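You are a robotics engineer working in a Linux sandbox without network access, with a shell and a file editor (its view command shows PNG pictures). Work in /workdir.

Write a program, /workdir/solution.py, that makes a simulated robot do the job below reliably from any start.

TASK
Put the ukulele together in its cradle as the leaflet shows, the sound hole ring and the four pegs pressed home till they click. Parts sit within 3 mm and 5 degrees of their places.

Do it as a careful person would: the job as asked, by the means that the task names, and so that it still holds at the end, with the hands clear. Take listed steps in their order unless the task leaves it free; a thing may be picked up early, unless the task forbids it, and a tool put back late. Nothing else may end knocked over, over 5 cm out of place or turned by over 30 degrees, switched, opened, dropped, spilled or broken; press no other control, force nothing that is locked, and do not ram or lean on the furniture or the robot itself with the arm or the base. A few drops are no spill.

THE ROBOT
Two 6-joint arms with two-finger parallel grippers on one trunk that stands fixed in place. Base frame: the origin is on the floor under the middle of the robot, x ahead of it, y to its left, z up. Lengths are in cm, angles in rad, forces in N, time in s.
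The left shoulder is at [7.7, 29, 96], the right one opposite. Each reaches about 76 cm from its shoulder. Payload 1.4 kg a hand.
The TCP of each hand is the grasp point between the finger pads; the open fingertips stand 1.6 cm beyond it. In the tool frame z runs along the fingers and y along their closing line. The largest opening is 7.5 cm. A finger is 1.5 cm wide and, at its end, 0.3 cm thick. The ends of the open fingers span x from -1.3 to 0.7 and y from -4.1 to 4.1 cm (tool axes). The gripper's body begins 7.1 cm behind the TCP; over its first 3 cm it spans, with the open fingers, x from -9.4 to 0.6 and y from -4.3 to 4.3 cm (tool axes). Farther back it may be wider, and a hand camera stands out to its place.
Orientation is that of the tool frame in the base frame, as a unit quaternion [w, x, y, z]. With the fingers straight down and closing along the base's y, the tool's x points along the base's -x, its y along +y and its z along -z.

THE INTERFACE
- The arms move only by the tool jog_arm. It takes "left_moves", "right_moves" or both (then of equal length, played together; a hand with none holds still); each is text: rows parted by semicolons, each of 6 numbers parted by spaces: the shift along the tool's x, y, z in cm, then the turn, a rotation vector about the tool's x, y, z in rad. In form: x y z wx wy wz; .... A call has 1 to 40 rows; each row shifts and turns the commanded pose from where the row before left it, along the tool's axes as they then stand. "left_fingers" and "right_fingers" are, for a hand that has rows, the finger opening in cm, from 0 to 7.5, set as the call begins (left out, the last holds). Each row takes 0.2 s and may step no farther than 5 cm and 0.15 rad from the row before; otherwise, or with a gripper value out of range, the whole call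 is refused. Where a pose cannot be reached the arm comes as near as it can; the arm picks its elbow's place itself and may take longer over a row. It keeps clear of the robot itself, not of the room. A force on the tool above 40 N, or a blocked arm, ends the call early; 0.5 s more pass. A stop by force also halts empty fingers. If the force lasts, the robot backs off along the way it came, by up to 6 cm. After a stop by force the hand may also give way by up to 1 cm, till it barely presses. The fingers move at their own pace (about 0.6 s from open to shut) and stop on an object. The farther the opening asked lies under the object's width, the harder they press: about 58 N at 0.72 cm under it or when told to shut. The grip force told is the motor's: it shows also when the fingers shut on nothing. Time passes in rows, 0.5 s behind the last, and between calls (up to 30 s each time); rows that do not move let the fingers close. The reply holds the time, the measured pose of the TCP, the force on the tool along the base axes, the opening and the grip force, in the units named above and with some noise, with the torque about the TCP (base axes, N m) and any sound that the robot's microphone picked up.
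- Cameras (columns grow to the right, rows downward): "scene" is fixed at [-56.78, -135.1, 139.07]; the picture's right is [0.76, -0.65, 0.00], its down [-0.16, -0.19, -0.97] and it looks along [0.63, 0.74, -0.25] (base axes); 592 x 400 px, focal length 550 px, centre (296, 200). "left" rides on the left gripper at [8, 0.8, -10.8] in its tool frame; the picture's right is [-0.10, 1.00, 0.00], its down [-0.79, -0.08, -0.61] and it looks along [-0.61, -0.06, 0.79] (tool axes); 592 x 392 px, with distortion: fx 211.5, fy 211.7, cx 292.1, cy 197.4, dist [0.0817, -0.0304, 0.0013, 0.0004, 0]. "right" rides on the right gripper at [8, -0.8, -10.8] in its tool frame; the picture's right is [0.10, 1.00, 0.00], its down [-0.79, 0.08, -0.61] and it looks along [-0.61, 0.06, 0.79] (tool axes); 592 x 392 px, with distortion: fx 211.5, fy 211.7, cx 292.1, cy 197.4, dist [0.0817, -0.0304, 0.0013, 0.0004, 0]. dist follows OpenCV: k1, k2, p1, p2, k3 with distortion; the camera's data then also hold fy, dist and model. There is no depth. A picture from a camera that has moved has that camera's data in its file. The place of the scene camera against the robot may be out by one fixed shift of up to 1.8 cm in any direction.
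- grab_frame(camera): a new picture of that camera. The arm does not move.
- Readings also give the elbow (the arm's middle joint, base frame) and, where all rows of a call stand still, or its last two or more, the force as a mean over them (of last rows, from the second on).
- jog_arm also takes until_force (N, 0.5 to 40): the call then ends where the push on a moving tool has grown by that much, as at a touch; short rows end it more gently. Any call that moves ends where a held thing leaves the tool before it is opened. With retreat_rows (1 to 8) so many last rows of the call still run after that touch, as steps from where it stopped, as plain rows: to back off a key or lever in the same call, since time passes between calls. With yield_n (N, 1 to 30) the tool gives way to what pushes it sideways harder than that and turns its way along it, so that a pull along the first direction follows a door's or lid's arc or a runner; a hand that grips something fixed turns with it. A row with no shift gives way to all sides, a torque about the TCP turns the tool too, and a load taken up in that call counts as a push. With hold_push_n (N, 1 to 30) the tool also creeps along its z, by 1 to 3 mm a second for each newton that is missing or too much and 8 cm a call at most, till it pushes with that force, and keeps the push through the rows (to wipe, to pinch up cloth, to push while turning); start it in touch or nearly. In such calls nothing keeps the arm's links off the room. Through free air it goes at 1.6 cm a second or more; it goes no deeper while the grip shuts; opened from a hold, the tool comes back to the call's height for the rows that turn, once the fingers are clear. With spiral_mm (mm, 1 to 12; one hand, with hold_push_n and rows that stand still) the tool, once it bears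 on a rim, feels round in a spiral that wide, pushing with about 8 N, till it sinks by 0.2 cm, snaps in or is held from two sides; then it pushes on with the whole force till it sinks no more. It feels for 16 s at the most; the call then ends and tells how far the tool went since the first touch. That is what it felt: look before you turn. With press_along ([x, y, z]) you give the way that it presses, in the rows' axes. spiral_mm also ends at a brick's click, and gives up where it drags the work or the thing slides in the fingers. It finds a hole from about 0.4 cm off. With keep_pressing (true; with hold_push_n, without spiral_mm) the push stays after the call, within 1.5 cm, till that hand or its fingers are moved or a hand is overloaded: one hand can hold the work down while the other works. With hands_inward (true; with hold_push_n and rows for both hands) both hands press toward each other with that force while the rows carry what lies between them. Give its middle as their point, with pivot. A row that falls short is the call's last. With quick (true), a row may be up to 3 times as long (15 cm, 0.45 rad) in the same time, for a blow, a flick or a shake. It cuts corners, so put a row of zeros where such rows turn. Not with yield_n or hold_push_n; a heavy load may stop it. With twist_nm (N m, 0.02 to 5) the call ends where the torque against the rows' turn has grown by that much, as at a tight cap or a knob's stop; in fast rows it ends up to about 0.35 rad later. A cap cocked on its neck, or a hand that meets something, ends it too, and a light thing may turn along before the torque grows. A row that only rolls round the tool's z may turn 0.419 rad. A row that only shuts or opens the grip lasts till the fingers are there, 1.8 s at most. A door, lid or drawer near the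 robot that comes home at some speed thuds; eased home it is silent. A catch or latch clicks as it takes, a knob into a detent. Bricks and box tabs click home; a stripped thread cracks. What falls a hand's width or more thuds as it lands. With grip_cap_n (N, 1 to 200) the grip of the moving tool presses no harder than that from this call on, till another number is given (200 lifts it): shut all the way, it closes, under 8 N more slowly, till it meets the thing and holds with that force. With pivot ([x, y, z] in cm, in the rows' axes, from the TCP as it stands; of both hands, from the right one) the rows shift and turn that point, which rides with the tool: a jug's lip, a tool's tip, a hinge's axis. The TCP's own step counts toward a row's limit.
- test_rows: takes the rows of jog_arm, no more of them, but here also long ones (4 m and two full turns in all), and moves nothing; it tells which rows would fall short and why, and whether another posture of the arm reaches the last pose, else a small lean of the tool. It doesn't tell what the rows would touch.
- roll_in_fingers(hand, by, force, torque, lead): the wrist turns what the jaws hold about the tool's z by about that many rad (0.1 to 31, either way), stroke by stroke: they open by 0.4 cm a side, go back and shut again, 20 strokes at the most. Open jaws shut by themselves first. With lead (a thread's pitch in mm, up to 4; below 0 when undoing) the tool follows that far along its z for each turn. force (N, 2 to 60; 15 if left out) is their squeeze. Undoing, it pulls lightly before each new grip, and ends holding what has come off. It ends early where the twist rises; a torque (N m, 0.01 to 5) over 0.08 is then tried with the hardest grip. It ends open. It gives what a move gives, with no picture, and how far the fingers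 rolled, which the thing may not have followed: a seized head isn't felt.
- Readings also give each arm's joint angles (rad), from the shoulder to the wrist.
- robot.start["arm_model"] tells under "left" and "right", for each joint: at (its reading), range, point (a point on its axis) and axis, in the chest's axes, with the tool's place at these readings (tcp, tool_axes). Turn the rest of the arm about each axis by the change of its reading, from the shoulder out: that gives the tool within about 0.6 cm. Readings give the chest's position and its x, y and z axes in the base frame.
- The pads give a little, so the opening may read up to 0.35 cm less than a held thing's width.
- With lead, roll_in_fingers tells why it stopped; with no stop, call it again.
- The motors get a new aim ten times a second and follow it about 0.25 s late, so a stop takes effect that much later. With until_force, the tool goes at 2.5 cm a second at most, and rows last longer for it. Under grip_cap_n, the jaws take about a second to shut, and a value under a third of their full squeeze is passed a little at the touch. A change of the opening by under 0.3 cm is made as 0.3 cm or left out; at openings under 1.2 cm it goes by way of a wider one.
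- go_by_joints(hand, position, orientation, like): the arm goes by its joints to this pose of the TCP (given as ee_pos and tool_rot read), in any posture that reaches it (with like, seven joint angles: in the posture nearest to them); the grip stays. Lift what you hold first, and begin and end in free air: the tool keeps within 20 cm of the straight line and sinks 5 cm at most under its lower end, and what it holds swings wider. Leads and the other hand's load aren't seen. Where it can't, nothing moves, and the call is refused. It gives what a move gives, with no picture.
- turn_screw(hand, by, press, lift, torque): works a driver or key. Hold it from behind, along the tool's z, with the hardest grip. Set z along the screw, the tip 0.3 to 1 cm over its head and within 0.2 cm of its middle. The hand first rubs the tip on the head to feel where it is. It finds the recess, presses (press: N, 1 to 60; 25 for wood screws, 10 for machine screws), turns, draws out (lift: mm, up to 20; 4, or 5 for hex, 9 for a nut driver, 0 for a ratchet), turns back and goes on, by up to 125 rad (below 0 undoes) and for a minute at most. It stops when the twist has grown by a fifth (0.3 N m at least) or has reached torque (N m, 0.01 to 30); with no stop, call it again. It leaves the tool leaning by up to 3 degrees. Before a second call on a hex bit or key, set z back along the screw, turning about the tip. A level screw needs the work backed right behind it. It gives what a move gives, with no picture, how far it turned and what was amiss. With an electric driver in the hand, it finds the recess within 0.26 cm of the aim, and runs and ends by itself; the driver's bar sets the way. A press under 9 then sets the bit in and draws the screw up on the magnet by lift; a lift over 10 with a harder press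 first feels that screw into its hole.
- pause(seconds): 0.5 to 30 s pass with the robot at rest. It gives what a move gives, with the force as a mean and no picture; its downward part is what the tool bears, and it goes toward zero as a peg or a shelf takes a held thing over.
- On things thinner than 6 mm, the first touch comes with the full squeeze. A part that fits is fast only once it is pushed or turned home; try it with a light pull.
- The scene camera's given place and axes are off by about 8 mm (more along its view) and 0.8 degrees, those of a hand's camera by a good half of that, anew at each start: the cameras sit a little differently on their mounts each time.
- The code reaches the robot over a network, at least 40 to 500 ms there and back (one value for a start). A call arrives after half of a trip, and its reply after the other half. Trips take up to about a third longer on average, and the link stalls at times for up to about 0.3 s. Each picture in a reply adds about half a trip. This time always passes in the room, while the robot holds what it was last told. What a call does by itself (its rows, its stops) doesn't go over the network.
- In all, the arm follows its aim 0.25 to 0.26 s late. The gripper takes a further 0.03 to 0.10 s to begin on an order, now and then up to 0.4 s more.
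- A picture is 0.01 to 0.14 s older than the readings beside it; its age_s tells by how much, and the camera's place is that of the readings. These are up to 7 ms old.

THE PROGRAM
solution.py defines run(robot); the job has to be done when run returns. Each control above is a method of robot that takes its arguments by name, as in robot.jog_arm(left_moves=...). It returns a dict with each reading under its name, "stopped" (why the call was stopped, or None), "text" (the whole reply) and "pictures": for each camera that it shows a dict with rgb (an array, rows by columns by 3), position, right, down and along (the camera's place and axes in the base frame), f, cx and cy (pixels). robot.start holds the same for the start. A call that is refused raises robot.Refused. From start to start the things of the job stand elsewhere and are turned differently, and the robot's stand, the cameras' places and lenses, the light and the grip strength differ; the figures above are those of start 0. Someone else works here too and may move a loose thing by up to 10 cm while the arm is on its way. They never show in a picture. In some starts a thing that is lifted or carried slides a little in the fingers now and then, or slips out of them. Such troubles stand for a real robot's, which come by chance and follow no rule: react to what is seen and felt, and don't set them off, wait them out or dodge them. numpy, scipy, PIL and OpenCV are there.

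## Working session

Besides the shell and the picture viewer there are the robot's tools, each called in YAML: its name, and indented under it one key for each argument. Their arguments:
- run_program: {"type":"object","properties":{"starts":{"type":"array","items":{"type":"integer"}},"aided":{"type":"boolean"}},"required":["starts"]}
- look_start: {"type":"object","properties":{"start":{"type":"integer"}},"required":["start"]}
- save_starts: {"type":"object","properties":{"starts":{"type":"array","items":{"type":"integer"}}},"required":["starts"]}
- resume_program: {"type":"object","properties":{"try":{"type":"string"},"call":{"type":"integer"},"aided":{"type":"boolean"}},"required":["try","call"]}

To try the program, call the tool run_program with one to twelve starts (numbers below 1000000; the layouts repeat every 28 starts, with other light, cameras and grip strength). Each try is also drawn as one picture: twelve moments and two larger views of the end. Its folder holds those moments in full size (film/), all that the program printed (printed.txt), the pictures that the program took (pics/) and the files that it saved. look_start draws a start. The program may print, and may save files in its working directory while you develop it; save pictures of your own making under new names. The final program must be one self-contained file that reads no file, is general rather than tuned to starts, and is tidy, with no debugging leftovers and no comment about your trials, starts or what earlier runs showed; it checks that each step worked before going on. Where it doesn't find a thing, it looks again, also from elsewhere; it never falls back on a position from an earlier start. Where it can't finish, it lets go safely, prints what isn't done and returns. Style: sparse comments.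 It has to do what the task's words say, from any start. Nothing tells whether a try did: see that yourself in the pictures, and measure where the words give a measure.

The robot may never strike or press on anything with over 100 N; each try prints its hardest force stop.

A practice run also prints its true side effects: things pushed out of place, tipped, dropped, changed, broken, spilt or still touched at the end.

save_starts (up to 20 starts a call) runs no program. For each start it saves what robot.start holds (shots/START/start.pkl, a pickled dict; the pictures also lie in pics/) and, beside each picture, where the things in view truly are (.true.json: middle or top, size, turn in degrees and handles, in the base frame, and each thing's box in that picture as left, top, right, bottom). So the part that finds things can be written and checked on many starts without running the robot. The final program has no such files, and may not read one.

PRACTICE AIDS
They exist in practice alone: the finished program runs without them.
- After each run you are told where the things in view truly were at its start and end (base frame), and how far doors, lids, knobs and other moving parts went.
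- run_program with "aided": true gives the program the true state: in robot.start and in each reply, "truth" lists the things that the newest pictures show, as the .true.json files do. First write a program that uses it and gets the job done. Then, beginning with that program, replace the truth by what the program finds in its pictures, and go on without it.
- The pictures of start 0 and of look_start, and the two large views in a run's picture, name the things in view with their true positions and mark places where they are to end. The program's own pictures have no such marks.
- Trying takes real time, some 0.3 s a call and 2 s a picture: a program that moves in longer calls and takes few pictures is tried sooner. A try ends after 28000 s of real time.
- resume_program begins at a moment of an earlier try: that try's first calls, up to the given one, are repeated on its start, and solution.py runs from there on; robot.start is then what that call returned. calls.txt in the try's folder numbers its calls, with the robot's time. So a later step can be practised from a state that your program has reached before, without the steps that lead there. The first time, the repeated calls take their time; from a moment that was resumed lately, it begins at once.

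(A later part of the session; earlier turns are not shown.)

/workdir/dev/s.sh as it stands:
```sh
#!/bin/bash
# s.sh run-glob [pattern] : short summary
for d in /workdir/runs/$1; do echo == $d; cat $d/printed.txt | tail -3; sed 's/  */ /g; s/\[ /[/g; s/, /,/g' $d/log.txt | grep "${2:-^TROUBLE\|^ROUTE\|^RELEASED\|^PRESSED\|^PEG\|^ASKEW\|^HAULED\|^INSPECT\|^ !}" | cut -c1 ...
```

```bash
cd /workdir/dev; ./s.sh '039_start[35]' '^insert peg\|^wobble\|^SQUEEZE\|^PEG\|^ROUTE peg\|^ squeeze\|TROUBLE' 95
```

```text
== /workdir/runs/039_start3
Gave up: there is no free way for the right hand
The ukulele is put together.
ROUTE peg 0.19 right lean/tilt [0.00 0.00] [-6.43 0.00 1.20] [-6.46 -48.79 1.52] True
insert peg 0 0 2.96 [-0.00 -0.00 -0.19] [-2.96 0.06 -0.13 1.32] T[44.3,-25.7,79.5] y-94.0 t89 T
wobble 0 -0.15 2.75 [-0.00 -0.02 -0.24] T[44.4,-25.7,79.5] y-94.0 t90 T[49.2,-19.2,78.7] y-93.0
wobble 0 0.10 2.55 [0.00 -0.07 -0.18] T[44.5,-25.8,79.5] y-93.0 t90 T[49.2,-19.2,78.7] y-93.0 t
wobble 0.15 -0.05 2.53 [-0.00 -0.00 -0.27] T[44.5,-25.7,79.5] y-93.0 t90 T[49.3,-19.2,78.7] y-9
wobble -0.15 -0.05 2.77 [0.00 -0.11 -0.26] T[44.4,-25.8,79.6] y-93.0 t91 T[49.3,-19.2,78.7] y-9
wobble 0 -0.25 2.63 [0.00 -0.10 -0.44] T[44.5,-25.8,79.5] y-93.0 t91 T[49.2,-19.2,78.7] y-93.0 
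wobble 0 0 1.86 [-0.00 -0.04 -0.30] T[45.2,-25.8,79.5] y-93.0 t91 T[49.3,-19.2,78.7] y-93.0 t0
SQUEEZE 0.60 right (1,np.float64(0.0),-0.3) 6.07
 squeeze 5.73 0 [-0.03 0.00 -0.20 0.10 0.22 -0.00] T[45.5,-25.8,79.5] y-93.0 t90 T[49.2,-19.2,7
 squeeze 5.33 0 [-0.05 -0.07 -0.23 0.27 0.22 0.02] T[45.8,-25.9,79.6] y-94.0 t90 T[49.1,-19.2,7
 squeeze 4.90 0 [-0.04 -0.07 -0.24 0.32 0.25 -0.09] T[46.3,-25.9,79.6] y-94.0 t90 T[49.1,-19.2,
 squeeze 4.49 0 [-0.04 -0.12 -0.13 0.18 0.37 -0.04] T[46.6,-25.9,79.5] y-94.0 t90 T[49.1,-19.2,
 squeeze 4.14 0 [-0.07 -0.15 -0.14 0.45 0.27 0.08] T[46.9,-25.9,79.5] y-94.0 t90 T[49.1,-19.2,7
PEG True T[46.9,-25.9,79.5] y-94.0 t90 T[49.1,-19.2,78.6] y-94.0 t1
ROUTE peg 0.00 right lean/tilt [0.00 0.00] [-6.43 0.00 1.20] [-2.48 -47.94 1.67] True
insert peg 0 0 2.83 [-0.00 0.02 -0.18] [-2.83 0.08 -0.10 1.54] T[47.2,-26.0,79.6] y-94.0 t90 T[
wobble 0 -0.15 2.56 [-0.00 -0.00 -0.32] T[47.2,-26.0,79.5] y-93.0 t90 T[49.2,-19.3,78.7] y-93.0
wobble 0 0.10 2.36 [-0.00 0.01 -0.21] T[47.2,-26.0,79.6] y-93.0 t90 T[49.3,-19.3,78.7] y-93.0 t
wobble 0.15 -0.05 2.25 [-0.00 0.03 -0.24] T[47.3,-26.0,79.6] y-93.0 t90 T[49.3,-19.3,78.7] y-93
wobble -0.15 -0.05 2.57 [0.00 -0.13 -0.37] T[47.2,-26.0,79.5] y-93.0 t90 T[49.2,-19.3,78.7] y-9
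wobble 0 -0.25 2.47 [0.00 -0.14 -0.48] T[47.3,-26.1,79.5] y-93.0 t91 T[49.3,-19.3,78.7] y-93.0 
wobble 0 0 1.81 [-0.00 -0.02 -0.30] T[47.3,-26.1,79.6] y-93.0 t90 T[49.3,-19.3,78.7] y-93.0 t0
SQUEEZE 0.30 right (1,np.float64(0.0),0) 6.10
 squeeze 5.71 0 [-0.01 0.00 -0.09 -0.09 0.20 0.19] T[47.2,-26.1,79.5] y-93.0 t91 T[49.3,-19.3,7
 squeeze 5.29 0 [0.00 0.06 -0.14 -0.14 0.26 0.30] T[47.2,-26.1,79.5] y-93.0 t91 T[49.3,-19.3,78
 squeeze 4.88 0 [-0.02 0.09 -0.18 -0.09 0.23 0.30] T[47.2,-26.1,79.5] y-93.0 t91 T[49.3,-19.4,7
 squeeze 4.46 0 [-0.03 0.06 -0.15 0.09 0.20 0.46] T[47.2,-26.1,79.5] y-94.0 t91 T[49.3,-19.4,78
 squeeze 4.14 0 [-0.03 0.06 -0.12 0.10 0.17 0.46] T[47.2,-26.1,79.5] y-94.0 t91 T[49.3,-19.4,78
PEG True T[47.2,-26.1,79.5] y-94.0 t91 T[49.3,-19.4,78.6] y-94.0 t1
ROUTE peg 0.07 right lean/tilt [-15.00 0.00] [-5.99 0.00 1.30] [1.65 -47.93 1.68] True
insert peg 0 0 2.94 [0.00 0.01 -0.00] [-2.94 -0.10 -0.03 1.39] T[45.7,-26.0,79.6] y-97.0 t90 T[
wobble 0 -0.15 2.68 [-0.00 0.04 -0.07] T[45.7,-26.0,79.6] y-97.0 t90 T[48.1,-19.4,78.7] y-97.0 
wobble 0 0.10 2.41 [0.00 -0.00 0.12] T[51.3,-28.7,79.8] y84.0 t89 T[48.1,-19.4,78.8] y-97.0 t0
wobble 0.15 -0.05 2.19 [0.00 0.12 -0.09] T[51.2,-28.7,79.7] y84.0 t89 T[48.1,-19.4,78.7] y-97.0
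wobble -0.15 -0.05 2.80 [-0.00 -0.04 -0.08] T[45.1,-30.1,79.8] y-97.0 t90 T[48.0,-19.4,78.8] y-
wobble 0 -0.25 2.75 [-0.00 -0.03 -0.22] T[45.6,-25.9,79.7] y-97.0 t90 T[48.1,-19.3,78.7] y-97.0
wobble 0 0 2.29 [0.00 0.03 0.03] T[45.0,-30.1,79.9] y-97.0 t90 T[48.0,-19.4,78.9] y-97.0 t1
wobble 0 -0.15 2.70 [-0.00 0.04 -0.11] T[45.5,-25.9,79.8] y-97.0 t90 T[48.0,-19.3,78.8] y-97.0 
wobble 0 0.10 1.60 [0.00 -0.00 0.16] T[45.3,-25.9,80.1] y-97.0 t90 T[47.8,-19.3,79.0] y-97.0 t1
SQUEEZE 0.30 right (-1,np.float64(0.0),0) 5.83
 squeeze 5.71 0 [-0.02 -0.06 0.28 0.31 0.15 0.14] T[45.8,-26.0,79.3] y-96.0 t89 T[48.1,-19.3,78
 squeeze 5.29 0 [-0.03 -0.05 0.28 0.27 0.13 0.13] T[45.8,-26.0,79.3] y-96.0 t89 T[48.2,-19.3,78
 squeeze 4.88 0 [-0.04 0.01 0.29 0.21 0.10 0.02] T[45.9,-26.0,79.3] y-96.0 t89 T[48.2,-19.4,78.
 squeeze 4.46 0 [-0.04 0.03 0.23 -0.04 0.11 0.02] T[46.0,-26.0,79.3] y-96.0 t89 T[48.3,-19.4,78
 squeeze 4.12 0 [-0.05 0.10 0.19 -0.35 0.09 -0.09] T[46.0,-26.0,79.3] y-95.0 t89 T[48.3,-19.4,7
PEG True T[46.0,-26.0,79.3] y-95.0 t89 T[48.3,-19.4,78.7] y-95.0 t2
ROUTE peg 0.02 right lean/tilt [-7.50 0.00] [-6.09 0.00 1.27] [5.68 -47.94 1.68] True
insert peg 0 0 2.98 [-0.00 -0.02 -0.02] [-2.98 0.00 0.03 0.82] T[51.2,-32.9,79.7] y84.0 t90 T[4
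wobble 0 -0.15 2.37 [0.00 -0.03 -0.14] T[45.7,-26.0,79.6] y-97.0 t90 T[48.1,-19.4,78.7] y-97.0 
wobble 0 0.10 2.08 [-0.00 -0.00 0.14] T[45.0,-30.1,79.9] y-97.0 t90 T[48.0,-19.3,78.9] y-97.0 t
ROUTE peg 0.97 right lean/tilt [-45.00 0.00] [-5.64 0.00 1.18] [3.47 -39.49 4.85] True
wobble 0 -0.15 2.26 [-0.00 -0.15 0.13] T[45.7,-25.9,79.6] y-97.0 t90 T[48.1,-19.3,78.7] y-97.0 
SQUEEZE 0.60 right (1,np.float64(0.0),-0.3) 6.28
 squeeze 6.78 0 [0.15 -0.18 -0.42 1.04 0.35 -0.24] T[45.7,-26.0,79.4] y-96.0 t90 T[48.1,-19.4,7
 squeeze 6.28 0 [0.14 -0.23 -0.43 0.98 0.29 -0.13] T[45.7,-26.0,79.4] y-96.0 t90 T[48.1,-19.4,7
 squeeze 5.78 0 [0.17 -0.30 -0.46 1.05 0.36 -0.13] T[45.7,-26.0,79.4] y-96.0 t90 T[48.1,-19.4,7
 squeeze 5.28 0 [0.16 -0.40 -0.46 1.39 0.38 -0.14] T[45.7,-26.0,79.4] y-96.0 t90 T[48.1,-19.4,7
 squeeze 4.79 0 [0.18 -0.32 -0.47 1.36 0.42 -0.15] T[45.7,-26.0,79.4] y-96.0 t90 T[48.1,-19.4,7
 squeeze 4.28 0 [0.16 -0.36 -0.43 1.15 0.48 -0.28] T[45.7,-26.0,79.4] y-96.0 t90 T[48.1,-19.4,7
 squeeze 3.78 0 [0.17 -0.46 -0.44 1.72 0.55 -0.16] T[45.7,-26.0,79.4] y-96.0 t90 T[48.1,-19.4,7
 squeeze 3.29 0 [0.19 -0.52 -0.48 2.69 0.60 -0.14] T[45.7,-26.0,79.4] y-96.0 t90 T[48.1,-19.4,7
PEG False T[45.7,-26.0,79.4] y-96.0 t90 T[48.1,-19.4,78.7] y-96.0 t2
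TROUBLE fill the peg is not where it was
ROUTE peg 1.52 right lean/tilt [-7.50 0.00] [-6.09 0.00 1.27] [4.85 -39.38 1.89] True
TROUBLE fill the peg lies otherwise than planned
ROUTE peg 1.92 right lean/tilt [-7.50 0.00] [-6.09 0.00 1.27] [4.41 -39.59 3.49] True
TROUBLE fill a pose is out of reach of the right arm
ROUTE peg 2.32 right lean/tilt [-45.00 0.00] [-5.64 0.00 1.18] [4.21 -39.55 3.98] True
insert peg 0 0 2.97 [0.00 0.05 -0.05] [-2.97 -0.13 -0.08 1.40] T[45.8,-25.9,79.5] y-96.0 t90 T[
wobble 0 -0.15 2.09 [0.00 0.03 -0.12] T[45.6,-25.9,79.6] y-97.0 t90 T[48.1,-19.3,78.7] y-97.0 t
SQUEEZE 0.60 right (-1,np.float64(0.0),0.3) 6.03
 squeeze 5.73 0 [0.09 0.08 0.02 -0.09 0.04 0.09] T[45.9,-26.0,79.4] y-96.0 t89 T[48.2,-19.3,78.
 squeeze 5.31 0 [0.11 0.08 0.00 -0.14 0.08 -0.02] T[45.9,-26.0,79.4] y-96.0 t89 T[48.2,-19.3,78
 squeeze 4.89 0 [0.12 0.10 -0.02 -0.20 0.10 0.09] T[45.9,-26.0,79.4] y-96.0 t89 T[48.3,-19.3,78
 squeeze 4.47 0 [0.12 0.12 -0.06 -0.25 0.12 0.10] T[46.0,-26.0,79.5] y-96.0 t89 T[48.3,-19.3,78
 squeeze 4.14 0 [0.12 0.20 -0.10 -0.55 0.11 -0.02] T[46.0,-26.0,79.5] y-96.0 t89 T[48.3,-19.3,7
PEG True T[46.0,-26.0,79.5] y-96.0 t89 T[48.3,-19.3,78.6] y-96.0 t1
TROUBLE finish the right arm was stopped: stopped in row 2 (right hand): the arm was blocked; t
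TROUBLE finish there is no free way for the right hand
TROUBLE finish there is no free way for the right hand
TROUBLE finish there is no free way for the right hand
== /workdir/runs/039_start5
TROUBLE fill the saddle is not where it was
TROUBLE fill the saddle is not where it was
ROUTE peg 0.07 right lean/tilt [-15.00 0.00] [-6.61 0.00 1.30] [-6.65 -47.91 1.62] True
insert peg 0 0 2.99 [-0.00 0.02 0.01] [-2.99 0.14 -0.01 1.91] T[45.8,-10.9,79.5] y-95.0 t90 T[5
wobble 0 -0.15 2.90 [0.00 -0.04 -0.09] T[45.8,-11.0,79.6] y-93.0 t89 T[50.7,-4.4,78.7] y-93.0 t
wobble 0 0.10 2.63 [0.00 -0.07 -0.04] T[46.0,-11.0,79.6] y-93.0 t89 T[50.7,-4.4,78.7] y-93.0 t0
wobble 0.15 -0.05 2.01 [-0.00 0.05 -0.10] T[46.7,-11.0,79.5] y-93.0 t91 T[50.7,-4.4,78.7] y-93.
SQUEEZE 0.60 right (-1,np.float64(0.0),0.3) 6.12
 squeeze 5.65 0 [0.04 0.12 -0.27 -0.05 0.54 0.35] T[46.9,-10.9,79.5] y-94.0 t91 T[50.5,-4.3,78.
 squeeze 5.25 0 [0.06 0.22 -0.29 -0.31 0.53 0.41] T[47.2,-11.0,79.5] y-94.0 t91 T[50.4,-4.3,78.
 squeeze 4.83 0 [0.03 0.23 -0.28 -0.46 0.42 0.49] T[47.6,-11.0,79.5] y-94.0 t91 T[50.4,-4.3,78.
 squeeze 4.41 0 [0.05 0.22 -0.31 -0.65 0.43 0.45] T[48.0,-11.0,79.5] y-94.0 t91 T[50.4,-4.3,78.
 squeeze 4.12 0 [0.07 0.18 -0.23 -0.07 0.14 0.47] T[48.3,-11.0,79.4] y-94.0 t91 T[50.4,-4.3,78.
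PEG True T[48.3,-11.0,79.4] y-94.0 t91 T[50.4,-4.3,78.6] y-94.0 t1
ROUTE peg 0.00 right lean/tilt [0.00 0.00] [-6.43 0.00 1.20] [-2.42 -47.96 1.66] True
insert peg 0 0 2.88 [-0.00 0.06 -0.08] [-2.88 0.11 0.01 1.67] T[45.6,-15.1,79.6] y-94.0 t90 T[5
wobble 0 -0.15 2.67 [0.00 -0.04 -0.25] T[48.7,-11.1,79.5] y-93.0 t90 T[50.7,-4.4,78.7] y-93.0 t
wobble 0 0.10 2.57 [0.00 -0.03 -0.13] T[48.7,-11.1,79.6] y-93.0 t90 T[50.7,-4.4,78.7] y-93.0 t0
wobble 0.15 -0.05 2.53 [-0.00 0.02 -0.18] T[48.7,-11.1,79.6] y-93.0 t90 T[50.7,-4.4,78.7] y-93.
wobble -0.15 -0.05 2.81 [-0.00 -0.02 -0.24] T[48.7,-11.1,79.5] y-93.0 t90 T[50.7,-4.4,78.7] y-9
wobble 0 -0.25 2.71 [0.00 -0.09 -0.36] T[48.7,-11.2,79.5] y-93.0 t90 T[50.7,-4.4,78.7] y-93.0 t
wobble 0 0 2.62 [0.00 -0.09 -0.34] T[48.7,-11.2,79.5] y-93.0 t91 T[50.7,-4.4,78.7] y-93.0 t1
wobble 0 -0.15 2.75 [-0.00 0.05 -0.33] T[48.7,-11.2,79.5] y-93.0 t90 T[50.7,-4.4,78.7] y-93.0 t
wobble 0 0.10 2.70 [-0.00 0.05 -0.25] T[48.7,-11.2,79.5] y-93.0 t90 T[50.7,-4.4,78.7] y-93.0 t0
wobble 0.15 -0.05 2.61 [-0.00 0.01 -0.31] T[48.7,-11.2,79.5] y-93.0 t90 T[50.7,-4.4,78.7] y-93.
wobble -0.15 -0.05 2.76 [-0.00 -0.01 -0.25] T[48.7,-11.2,79.5] y-93.0 t90 T[50.7,-4.4,78.7] y-9
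wobble 0 -0.25 2.65 [0.00 -0.05 -0.53] T[48.7,-11.2,79.4] y-93.0 t92 T[50.7,-4.4,78.7] y-93.0 t
wobble 0 0 2.58 [0.00 -0.06 -0.42] T[48.7,-11.2,79.4] y-93.0 t92 T[50.7,-4.5,78.7] y-93.0 t2
ROUTE peg 0.46 right lean/tilt [-37.50 0.00] [-6.87 0.00 1.26] [-4.06 -37.22 4.57] True
wobble 0 -0.15 2.14 [0.00 -0.13 0.20] T[48.8,-11.2,79.7] y-93.0 t90 T[50.8,-4.5,78.8] y-93.0 t0
SQUEEZE 0.30 right (-1,np.float64(0.0),0) 6.51
 squeeze 5.65 0 [-0.02 -0.07 0.08 0.48 -0.44 0.64] T[48.6,-11.2,79.4] y-93.0 t91 T[50.7,-4.5,78
 squeeze 5.23 0 [-0.02 0.00 0.05 0.34 -0.37 0.66] T[48.5,-11.2,79.4] y-94.0 t91 T[50.7,-4.5,78.
 squeeze 4.81 0 [0.00 0.07 0.03 0.12 -0.26 0.56] T[48.5,-11.2,79.4] y-94.0 t91 T[50.6,-4.5,78.6
 squeeze 4.41 0 [-0.00 0.07 -0.00 0.08 -0.27 0.71] T[48.5,-11.2,79.4] y-94.0 t91 T[50.6,-4.5,78
 squeeze 4.12 0 [0.02 0.10 0.05 0.11 -0.32 0.52] T[48.5,-11.2,79.3] y-94.0 t91 T[50.6,-4.5,78.6
PEG True T[48.5,-11.2,79.3] y-94.0 t91 T[50.6,-4.5,78.6] y-94.0 t2
ROUTE peg 0.42 right lean/tilt [-22.50 0.00] [-5.89 0.00 1.32] [1.66 -47.96 1.65] True
insert peg 0 0 2.95 [0.00 0.01 0.03] [-2.95 -0.14 -0.03 2.46] T[47.7,-11.2,79.6] y-96.0 t90 T[5
wobble 0 -0.15 2.09 [-0.00 0.03 -0.05] T[47.2,-11.2,79.6] y-97.0 t90 T[49.6,-4.6,78.7] y-97.0 t
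ROUTE peg 1.52 right lean/tilt [-22.50 0.00] [-5.89 0.00 1.32] [3.56 -35.31 4.72] True
wobble 0 -0.15 2.21 [0.01 0.19 0.12] T[52.9,-13.9,79.9] y83.0 t88 T[49.5,-4.5,78.8] y-97.0 t1
SQUEEZE 0.74 right (1,np.float64(-30.0),0) 6.53
 squeeze 7.18 1 [-0.28 -0.12 0.13 0.25 -0.49 -0.90] T[47.4,-11.2,79.6] y-96.0 t89 T[49.7,-4.6,7
 squeeze 7.18 2 [-0.15 0.09 0.01 0.29 -0.12 -0.55] T[47.2,-11.2,79.7] y-96.0 t90 T[49.6,-4.6,78
 squeeze 7.18 3 [-0.25 -0.03 -0.12 0.52 -0.17 -0.98] T[47.4,-11.2,79.8] y-96.0 t90 T[49.7,-4.5,
 squeeze 7.18 4 [-0.26 0.00 -0.17 0.40 -0.11 -1.01] T[47.0,-15.4,79.9] y-96.0 t90 T[49.7,-4.5,7
PEG False T[47.0,-15.4,79.9] y-96.0 t90 T[49.7,-4.5,78.8] y-96.0 t1
ROUTE peg 2.72 right lean/tilt [-22.50 0.00] [-5.89 0.00 1.32] [3.98 -35.40 4.50] True
wobble 0 -0.15 2.12 [0.00 0.08 0.08] T[47.1,-11.1,79.7] y-97.0 t90 T[49.5,-4.6,78.7] y-97.0 t0
ROUTE peg 3.92 right lean/tilt [-22.50 0.00] [-5.89 0.00 1.32] [3.65 -35.30 4.81] True
wobble 0 -0.15 2.33 [0.00 0.08 0.28] T[52.9,-13.9,79.9] y83.0 t88 T[49.5,-4.5,78.8] y-97.0 t0
wobble 0 0.10 1.97 [0.00 0.02 0.52] T[52.5,-13.9,80.1] y83.0 t89 T[49.3,-4.5,78.9] y-97.0 t1
SQUEEZE 0.43 right (1,np.float64(-15.0),0) 6.39
 squeeze 7.18 1 [0.06 0.15 0.44 -0.31 -0.20 -0.44] T[47.3,-11.2,79.6] y-96.0 t90 T[49.6,-4.5,78
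 squeeze 7.18 2 [0.00 0.21 0.09 -0.29 -0.15 -0.50] T[46.9,-15.3,80.1] y-96.0 t90 T[49.6,-4.5,79
 squeeze 7.18 3 [0.05 0.28 0.17 -0.27 -0.18 -0.33] T[46.8,-15.4,80.0] y-96.0 t90 T[49.6,-4.6,78
 squeeze 7.18 4 [0.03 0.20 0.18 -0.25 -0.19 -0.75] T[47.0,-15.4,80.0] y-96.0 t90 T[49.7,-4.6,78
PEG False T[47.0,-15.4,80.0] y-96.0 t90 T[49.7,-4.6,78.9] y-96.0 t1
TROUBLE fill the peg is not home
ROUTE peg 4.99 right lean/tilt [-15.00 0.00] [-5.99 0.00 1.30] [3.95 -35.52 4.70] True
wobble 0 -0.15 2.31 [0.00 0.10 0.13] T[47.1,-11.2,79.7] y-97.0 t90 T[49.5,-4.6,78.7] y-97.0 t0
wobble 0 0.10 2.13 [0.00 0.09 0.27] T[46.5,-15.3,79.8] y-97.0 t90 T[49.5,-4.6,78.8] y-97.0 t0
ROUTE peg 6.17 right lean/tilt [-22.50 0.00] [-5.89 0.00 1.32] [3.72 -35.29 4.65] True
wobble 0 -0.15 2.65 [0.00 0.15 0.18] T[52.9,-13.9,79.7] y84.0 t88 T[49.5,-4.6,78.7] y-97.0 t0
wobble 0 0.10 2.54 [0.00 0.19 0.32] T[52.9,-13.9,79.8] y84.0 t88 T[49.5,-4.6,78.7] y-97.0 t0
wobble 0.15 -0.05 2.28 [0.01 0.20 0.35] T[46.5,-15.3,79.8] y-97.0 t90 T[49.5,-4.6,78.8] y-97.0 
wobble -0.15 -0.05 2.57 [0.00 -0.02 0.17] T[52.7,-13.9,79.9] y84.0 t88 T[49.4,-4.6,78.8] y-97.0
wobble 0 -0.25 2.54 [0.00 0.04 0.00] T[52.7,-13.9,79.9] y84.0 t88 T[49.4,-4.6,78.8] y-97.0 t0
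wobble 0 0 2.48 [0.00 0.07 0.09] T[52.7,-13.9,79.9] y84.0 t88 T[49.4,-4.6,78.8] y-97.0 t1
wobble 0 -0.15 2.51 [0.00 0.08 0.04] T[46.5,-15.3,79.9] y-97.0 t90 T[49.4,-4.6,78.8] y-97.0 t1
wobble 0 0.10 2.14 [0.01 0.09 0.29] T[52.5,-13.9,80.2] y84.0 t88 T[49.3,-4.6,79.0] y-97.0 t1
ROUTE peg 5.95 right lean/tilt [-15.00 0.00] [-2.79 0.00 1.31] [3.22 -35.24 5.27] [-11.00 -28.6
TROUBLE fill the right arm was stopped: stopped in row 8 (right hand): the held thing left the 
ROUTE peg 0.47 right lean/tilt [-22.50 0.00] [-5.89 0.00 1.32] [5.76 -48.02 1.66] True
insert peg 0 0 4.27 [-0.00 -0.25 0.93] [-4.24 0.26 0.45 7.56] T[54.5,-14.3,79.8] y83.0 t99 T[49
insert peg 0 0.18 4.36 [0.01 0.21 0.33] [-4.36 -0.18 0.33 0.64] T[54.6,-13.9,79.8] y83.0 t95 T[
insert peg 0 -0.18 4.49 [-0.00 -0.09 0.16] [-4.48 0.16 0.14 1.20] T[54.6,-14.3,79.8] y82.0 t97 
insert peg 0.20 0.05 4.30 [0.02 0.25 1.24] [-4.27 -0.22 0.77 7.39] T[54.5,-14.0,80.1] y82.0 t98
TROUBLE fill a pose is out of reach of the right arm
ROUTE peg 1.52 right lean/tilt [-22.50 0.00] [-5.89 0.00 1.32] [-9.75 -28.19 0.60] True
insert peg 0 0 4.64 [-0.00 -0.02 -0.07] [-4.64 0.03 0.00 1.41] T[47.1,-11.1,79.6] y-97.0 t90 T[
insert peg 0 0.18 2.90 [-0.00 -0.02 0.05] [-2.90 0.03 0.14 1.34] T[52.9,-14.1,79.7] y83.0 t89 T
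wobble 0 -0.15 2.71 [0.00 0.06 -0.03] T[47.0,-11.3,79.6] y-97.0 t90 T[49.5,-4.7,78.7] y-97.0 t0
wobble 0 0.10 2.12 [0.00 0.03 0.22] T[46.3,-15.4,79.9] y-97.0 t90 T[49.4,-4.7,78.8] y-97.0 t1
ROUTE peg 2.72 right lean/tilt [-22.50 0.00] [-5.89 0.00 1.32] [3.38 -35.41 4.89] True
wobble 0 -0.15 2.56 [0.01 0.18 0.26] T[52.7,-14.0,79.7] y84.0 t89 T[49.5,-4.6,78.7] y-97.0 t0
wobble 0 0.10 2.10 [0.01 0.14 0.51] T[46.4,-15.4,79.9] y-97.0 t90 T[49.3,-4.7,78.8] y-97.0 t1
TROUBLE fill the peg is not where it was
TROUBLE fill the peg was not found
TROUBLE fill the peg was not found
```

```bash
cd /workdir/dev; ./s.sh '039_start3' '^wobble\|^ press r\|^SQUEEZE' 100 | head -70; grep -n -A1 "held" /workdir/runs/039_start5/log.txt | grep -n "" | tail -5 | cut -c1-100; cat crop.py
```

```text
== /workdir/runs/039_start3
Gave up: there is no free way for the right hand
The ukulele is put together.
 press r 1.75 8.74 [-0.00 0.02 0.11] [-0.41 -2.20 -0.23] T[41.5,-24.2,77.2] y-90.0 t0
 press r 3.41 8.70 [-0.00 0.07 0.06] [-0.34 -2.37 -0.04] T[41.5,-24.2,77.2] y-90.0 t0
 press r 5.07 8.66 [-0.00 0.14 0.09] [-0.33 -2.31 0.06] T[41.5,-24.2,77.2] y-90.0 t0
 press r 6.66 8.57 [-0.00 0.14 0.06] [-0.25 -2.30 -0.01] T[41.4,-24.2,77.2] y-90.0 t0
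 press r 8.03 8.33 [-0.00 0.09 -0.05] [-0.32 -2.00 -0.12] T[41.3,-24.2,77.2] y-90.0 t0
 press r 9.43 8.12 [0.00 0.12 -0.07] [-0.30 -1.86 -0.22] T[41.1,-24.1,77.2] y-90.0 t0
 press r 10.36 7.57 [0.00 0.06 -0.08] [-0.36 -1.49 -0.57] T[40.5,-24.1,77.2] y-91.0 t0
 press r 11.15 6.94 [-0.00 -0.02 -0.11] [-0.38 -1.24 -1.04] T[39.8,-23.9,77.2] y-92.0 t0
 press r 11.77 6.18 [0.00 -0.13 -0.13] [-0.44 -0.97 -1.69] T[39.1,-23.8,77.2] y-92.0 t0
 press r 12.22 5.31 [0.00 -0.25 -0.15] [-0.37 -0.73 -2.52] T[38.1,-23.7,77.2] y-93.0 t0
 press r 12.35 4.20 [0.00 -0.43 -0.15] [-0.40 -0.27 -3.05] T[37.0,-23.7,77.2] y-94.0 t0
 press r 12.29 2.96 [0.00 -0.56 -0.15] [-0.53 0.22 -3.32] T[35.8,-23.8,77.2] y-94.0 t0
 press r 12.21 1.69 [0.00 -0.63 -0.17] [-0.28 0.06 -3.49] T[34.5,-23.8,77.2] y-94.0 t0
 press r 12.15 0.45 [0.00 -0.68 -0.20] [-0.30 0.27 -3.74] T[33.3,-23.9,77.2] y-94.0 t0
 press r 11.69 -1.09 [0.00 -0.90 -0.21] [-0.41 0.62 -4.24] T[31.7,-23.9,77.2] y-95.0 t0
wobble 0 -0.15 2.75 [-0.00 -0.02 -0.24] T[44.4,-25.7,79.5] y-94.0 t90 T[49.2,-19.2,78.7] y-93.0 t0
wobble 0 0.10 2.55 [0.00 -0.07 -0.18] T[44.5,-25.8,79.5] y-93.0 t90 T[49.2,-19.2,78.7] y-93.0 t0
wobble 0.15 -0.05 2.53 [-0.00 -0.00 -0.27] T[44.5,-25.7,79.5] y-93.0 t90 T[49.3,-19.2,78.7] y-93.0 t
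wobble -0.15 -0.05 2.77 [0.00 -0.11 -0.26] T[44.4,-25.8,79.6] y-93.0 t91 T[49.3,-19.2,78.7] y-93.0 t
wobble 0 -0.25 2.63 [0.00 -0.10 -0.44] T[44.5,-25.8,79.5] y-93.0 t91 T[49.2,-19.2,78.7] y-93.0 t0
wobble 0 0 1.86 [-0.00 -0.04 -0.30] T[45.2,-25.8,79.5] y-93.0 t91 T[49.3,-19.2,78.7] y-93.0 t0
 press r 0.48 1.95 [-0.00 0.02 0.03] [-0.03 1.05 -0.13] T[45.2,-25.8,79.5] y-94.0 t90 T[49.2,-19.2,7
 press r 0.96 1.85 [0.00 -0.01 -0.00] [-0.12 1.13 -0.16] T[45.2,-25.8,79.5] y-94.0 t90 T[49.2,-19.2,
 press r 1.52 1.82 [0.00 -0.05 0.01] [-0.25 1.39 -0.20] T[45.2,-25.8,79.6] y-94.0 t90 T[49.2,-19.2,7
 press r 2.08 1.79 [0.00 -0.06 0.03] [-0.17 1.47 -0.08] T[45.2,-25.8,79.6] y-94.0 t90 T[49.2,-19.2,7
 press r 2.62 1.74 [0.00 -0.07 0.06] [-0.15 1.36 -0.10] T[45.2,-25.8,79.6] y-93.0 t90 T[49.3,-19.2,7
SQUEEZE 0.60 right (1,np.float64(0.0),-0.3) 6.07
wobble 0 -0.15 2.56 [-0.00 -0.00 -0.32] T[47.2,-26.0,79.5] y-93.0 t90 T[49.2,-19.3,78.7] y-93.0 t0
wobble 0 0.10 2.36 [-0.00 0.01 -0.21] T[47.2,-26.0,79.6] y-93.0 t90 T[49.3,-19.3,78.7] y-93.0 t0
wobble 0.15 -0.05 2.25 [-0.00 0.03 -0.24] T[47.3,-26.0,79.6] y-93.0 t90 T[49.3,-19.3,78.7] y-93.0 t0
wobble -0.15 -0.05 2.57 [0.00 -0.13 -0.37] T[47.2,-26.0,79.5] y-93.0 t90 T[49.2,-19.3,78.7] y-93.0 t
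wobble 0 -0.25 2.47 [0.00 -0.14 -0.48] T[47.3,-26.1,79.5] y-93.0 t91 T[49.3,-19.3,78.7] y-93.0 t1
wobble 0 0 1.81 [-0.00 -0.02 -0.30] T[47.3,-26.1,79.6] y-93.0 t90 T[49.3,-19.3,78.7] y-93.0 t0
 press r 0.43 1.92 [-0.00 0.02 0.03] [-0.34 1.10 0.64] T[47.3,-26.1,79.7] y-93.0 t90 T[49.3,-19.3,78
 press r 0.94 1.84 [-0.00 0.01 0.03] [-0.43 1.27 0.88] T[47.3,-26.1,79.7] y-93.0 t90 T[49.3,-19.3,78
 press r 1.49 1.80 [0.00 -0.02 0.03] [-0.52 1.29 0.76] T[47.3,-26.1,79.7] y-93.0 t90 T[49.3,-19.3,78
 press r 2.04 1.77 [-0.00 0.00 0.04] [-0.45 1.39 0.77] T[47.3,-26.1,79.7] y-93.0 t90 T[49.3,-19.3,78
 press r 2.53 1.68 [0.00 -0.03 0.08] [-0.54 1.15 0.77] T[47.4,-26.1,79.7] y-93.0 t90 T[49.3,-19.3,78
SQUEEZE 0.30 right (1,np.float64(0.0),0) 6.10
wobble 0 -0.15 2.68 [-0.00 0.04 -0.07] T[45.7,-26.0,79.6] y-97.0 t90 T[48.1,-19.4,78.7] y-97.0 t0
wobble 0 0.10 2.41 [0.00 -0.00 0.12] T[51.3,-28.7,79.8] y84.0 t89 T[48.1,-19.4,78.8] y-97.0 t0
wobble 0.15 -0.05 2.19 [0.00 0.12 -0.09] T[51.2,-28.7,79.7] y84.0 t89 T[48.1,-19.4,78.7] y-97.0 t1
wobble -0.15 -0.05 2.80 [-0.00 -0.04 -0.08] T[45.1,-30.1,79.8] y-97.0 t90 T[48.0,-19.4,78.8] y-97.0 
wobble 0 -0.25 2.75 [-0.00 -0.03 -0.22] T[45.6,-25.9,79.7] y-97.0 t90 T[48.1,-19.3,78.7] y-97.0 t0
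wobble 0 0 2.29 [0.00 0.03 0.03] T[45.0,-30.1,79.9] y-97.0 t90 T[48.0,-19.4,78.9] y-97.0 t1
wobble 0 -0.15 2.70 [-0.00 0.04 -0.11] T[45.5,-25.9,79.8] y-97.0 t90 T[48.0,-19.3,78.8] y-97.0 t1
wobble 0 0.10 1.60 [0.00 -0.00 0.16] T[45.3,-25.9,80.1] y-97.0 t90 T[47.8,-19.3,79.0] y-97.0 t1
 press r 0.90 1.86 [-0.00 -0.03 0.04] [-0.44 -0.56 0.13] T[45.4,-25.9,80.1] y-97.0 t90 T[47.8,-19.3,
 press r 1.28 1.69 [-0.00 0.01 -0.03] [-0.31 0.15 0.19] T[44.8,-30.0,80.2] y-97.0 t90 T[47.8,-19.3,7
 press r 1.91 1.72 [0.00 0.02 0.06] [-0.27 -0.19 0.19] T[44.8,-30.0,80.2] y-97.0 t90 T[47.8,-19.3,79
 press r 2.37 1.61 [0.00 -0.00 0.01] [-0.28 -0.08 0.19] T[44.8,-30.0,80.2] y-97.0 t90 T[47.8,-19.3,7
 press r 2.92 1.58 [0.00 0.02 0.05] [-0.21 -0.04 0.22] T[44.8,-30.0,80.2] y-97.0 t90 T[47.8,-19.3,79
SQUEEZE 0.30 right (-1,np.float64(0.0),0) 5.83
wobble 0 -0.15 2.37 [0.00 -0.03 -0.14] T[45.7,-26.0,79.6] y-97.0 t90 T[48.1,-19.4,78.7] y-97.0 t0
wobble 0 0.10 2.08 [-0.00 -0.00 0.14] T[45.0,-30.1,79.9] y-97.0 t90 T[48.0,-19.3,78.9] y-97.0 t1
 press r 1.02 2.46 [-0.00 -0.05 0.02] [-0.20 -1.87 -0.13] T[50.7,-32.9,80.0] y83.0 t89 T[48.0,-19.3,
 press r 1.46 2.35 [-0.00 -0.05 -0.01] [-0.41 -1.00 -0.13] T[45.0,-30.1,79.9] y-97.0 t90 T[48.0,-19.
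 press r 1.98 2.30 [-0.00 -0.03 0.00] [-0.32 -0.90 -0.05] T[45.0,-30.1,79.9] y-97.0 t90 T[48.0,-19.3
 press r 2.44 2.20 [-0.00 -0.03 -0.04] [-0.31 -0.89 -0.05] T[50.6,-32.9,79.9] y83.0 t89 T[48.0,-19.3
 press r 2.93 2.11 [-0.00 -0.03 0.01] [-0.31 -0.96 -0.05] T[50.5,-32.9,79.9] y83.0 t89 T[48.0,-19.3,
wobble 0 -0.15 2.26 [-0.00 -0.15 0.13] T[45.7,-25.9,79.6] y-97.0 t90 T[48.1,-19.3,78.7] y-97.0 t0
 press r 0.76 2.29 [-0.00 0.00 0.12] [0.05 -1.37 0.08] T[45.6,-25.9,79.7] y-97.0 t90 T[48.1,-19.3,78
 press r 1.44 2.26 [-0.00 -0.02 0.08] [-0.01 -1.31 0.01] T[45.6,-25.9,79.7] y-97.0 t90 T[48.1,-19.3,
 press r 2.06 2.18 [-0.00 -0.00 0.05] [0.05 -1.30 0.09] T[45.1,-30.1,79.7] y-97.0 t90 T[48.1,-19.4,7
 press r 2.70 2.12 [-0.00 -0.01 0.05] [0.04 -1.42 0.08] T[45.1,-30.1,79.7] y-97.0 t90 T[48.1,-19.4,7
SQUEEZE 0.60 right (1,np.float64(0.0),-0.3) 6.28
wobble 0 -0.15 2.09 [0.00 0.03 -0.12] T[45.6,-25.9,79.6] y-97.0 t90 T[48.1,-19.3,78.7] y-97.0 t0
173:1419:  held [-0.01 -0.01  0.01 -0.03 -0.05 -0.06] [  6.61 -35.54   4.68] [0.80 0.18] T[47.1, -11
174:1420-  snap 163
175:--
176:1444:  held [-0.01 -0.00  0.01 -0.06 -0.07  0.06] [  3.61 -35.41   4.91] [-1.07  0.16] T[52.9, -
177:1445-  snap 164
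"""crop.py run kind snap... : raw + overlay crops around a part"""
import sys,numpy as np,cv2
from rep import *
run,kind=sys.argv[1:3]; r=R(run); tiles=[]
for sn in map(int,sys.argv[3:]):
    job,arm,v,d=r.load(sn)
    ps=[p for p in job.parts if p.name==kind]; p=min(ps,key=lambda p:(not p.riding,v.range_of(p)))
    c=S.apply(v.frame(p),p.middle); px=v.pixels(c[:2]/c[2]).astype(int); h=int(__import__('os').environ.get('H',60))
    o=cv2.imread(r.d+'/o%03d.jpg'%sn); raw=v.rgb[...,::-1].clip(0,255)
    raw=(255*(raw/255)**.7).astype(np.uint8)
    a=cv2.resize(cv2.getRectSubPix(raw,(2*h,2*h),tuple(map(float,px))),(360,360),interpolation=cv2.INTER_CUBIC)
    b=cv2.resize(cv2.getRectSubPix(o,(4*h,4*h),tuple(map(float,2*px+.5))),(360,360),interpolation=cv2.INTER_CUBIC)
    cv2.putText(a,str(sn),(5,20),0,.7,(0,255,255),2); tiles.append(np.vstack([a,b]))
cv2.imwrite('/tmp/c.jpg',np.hstack(tiles))
```

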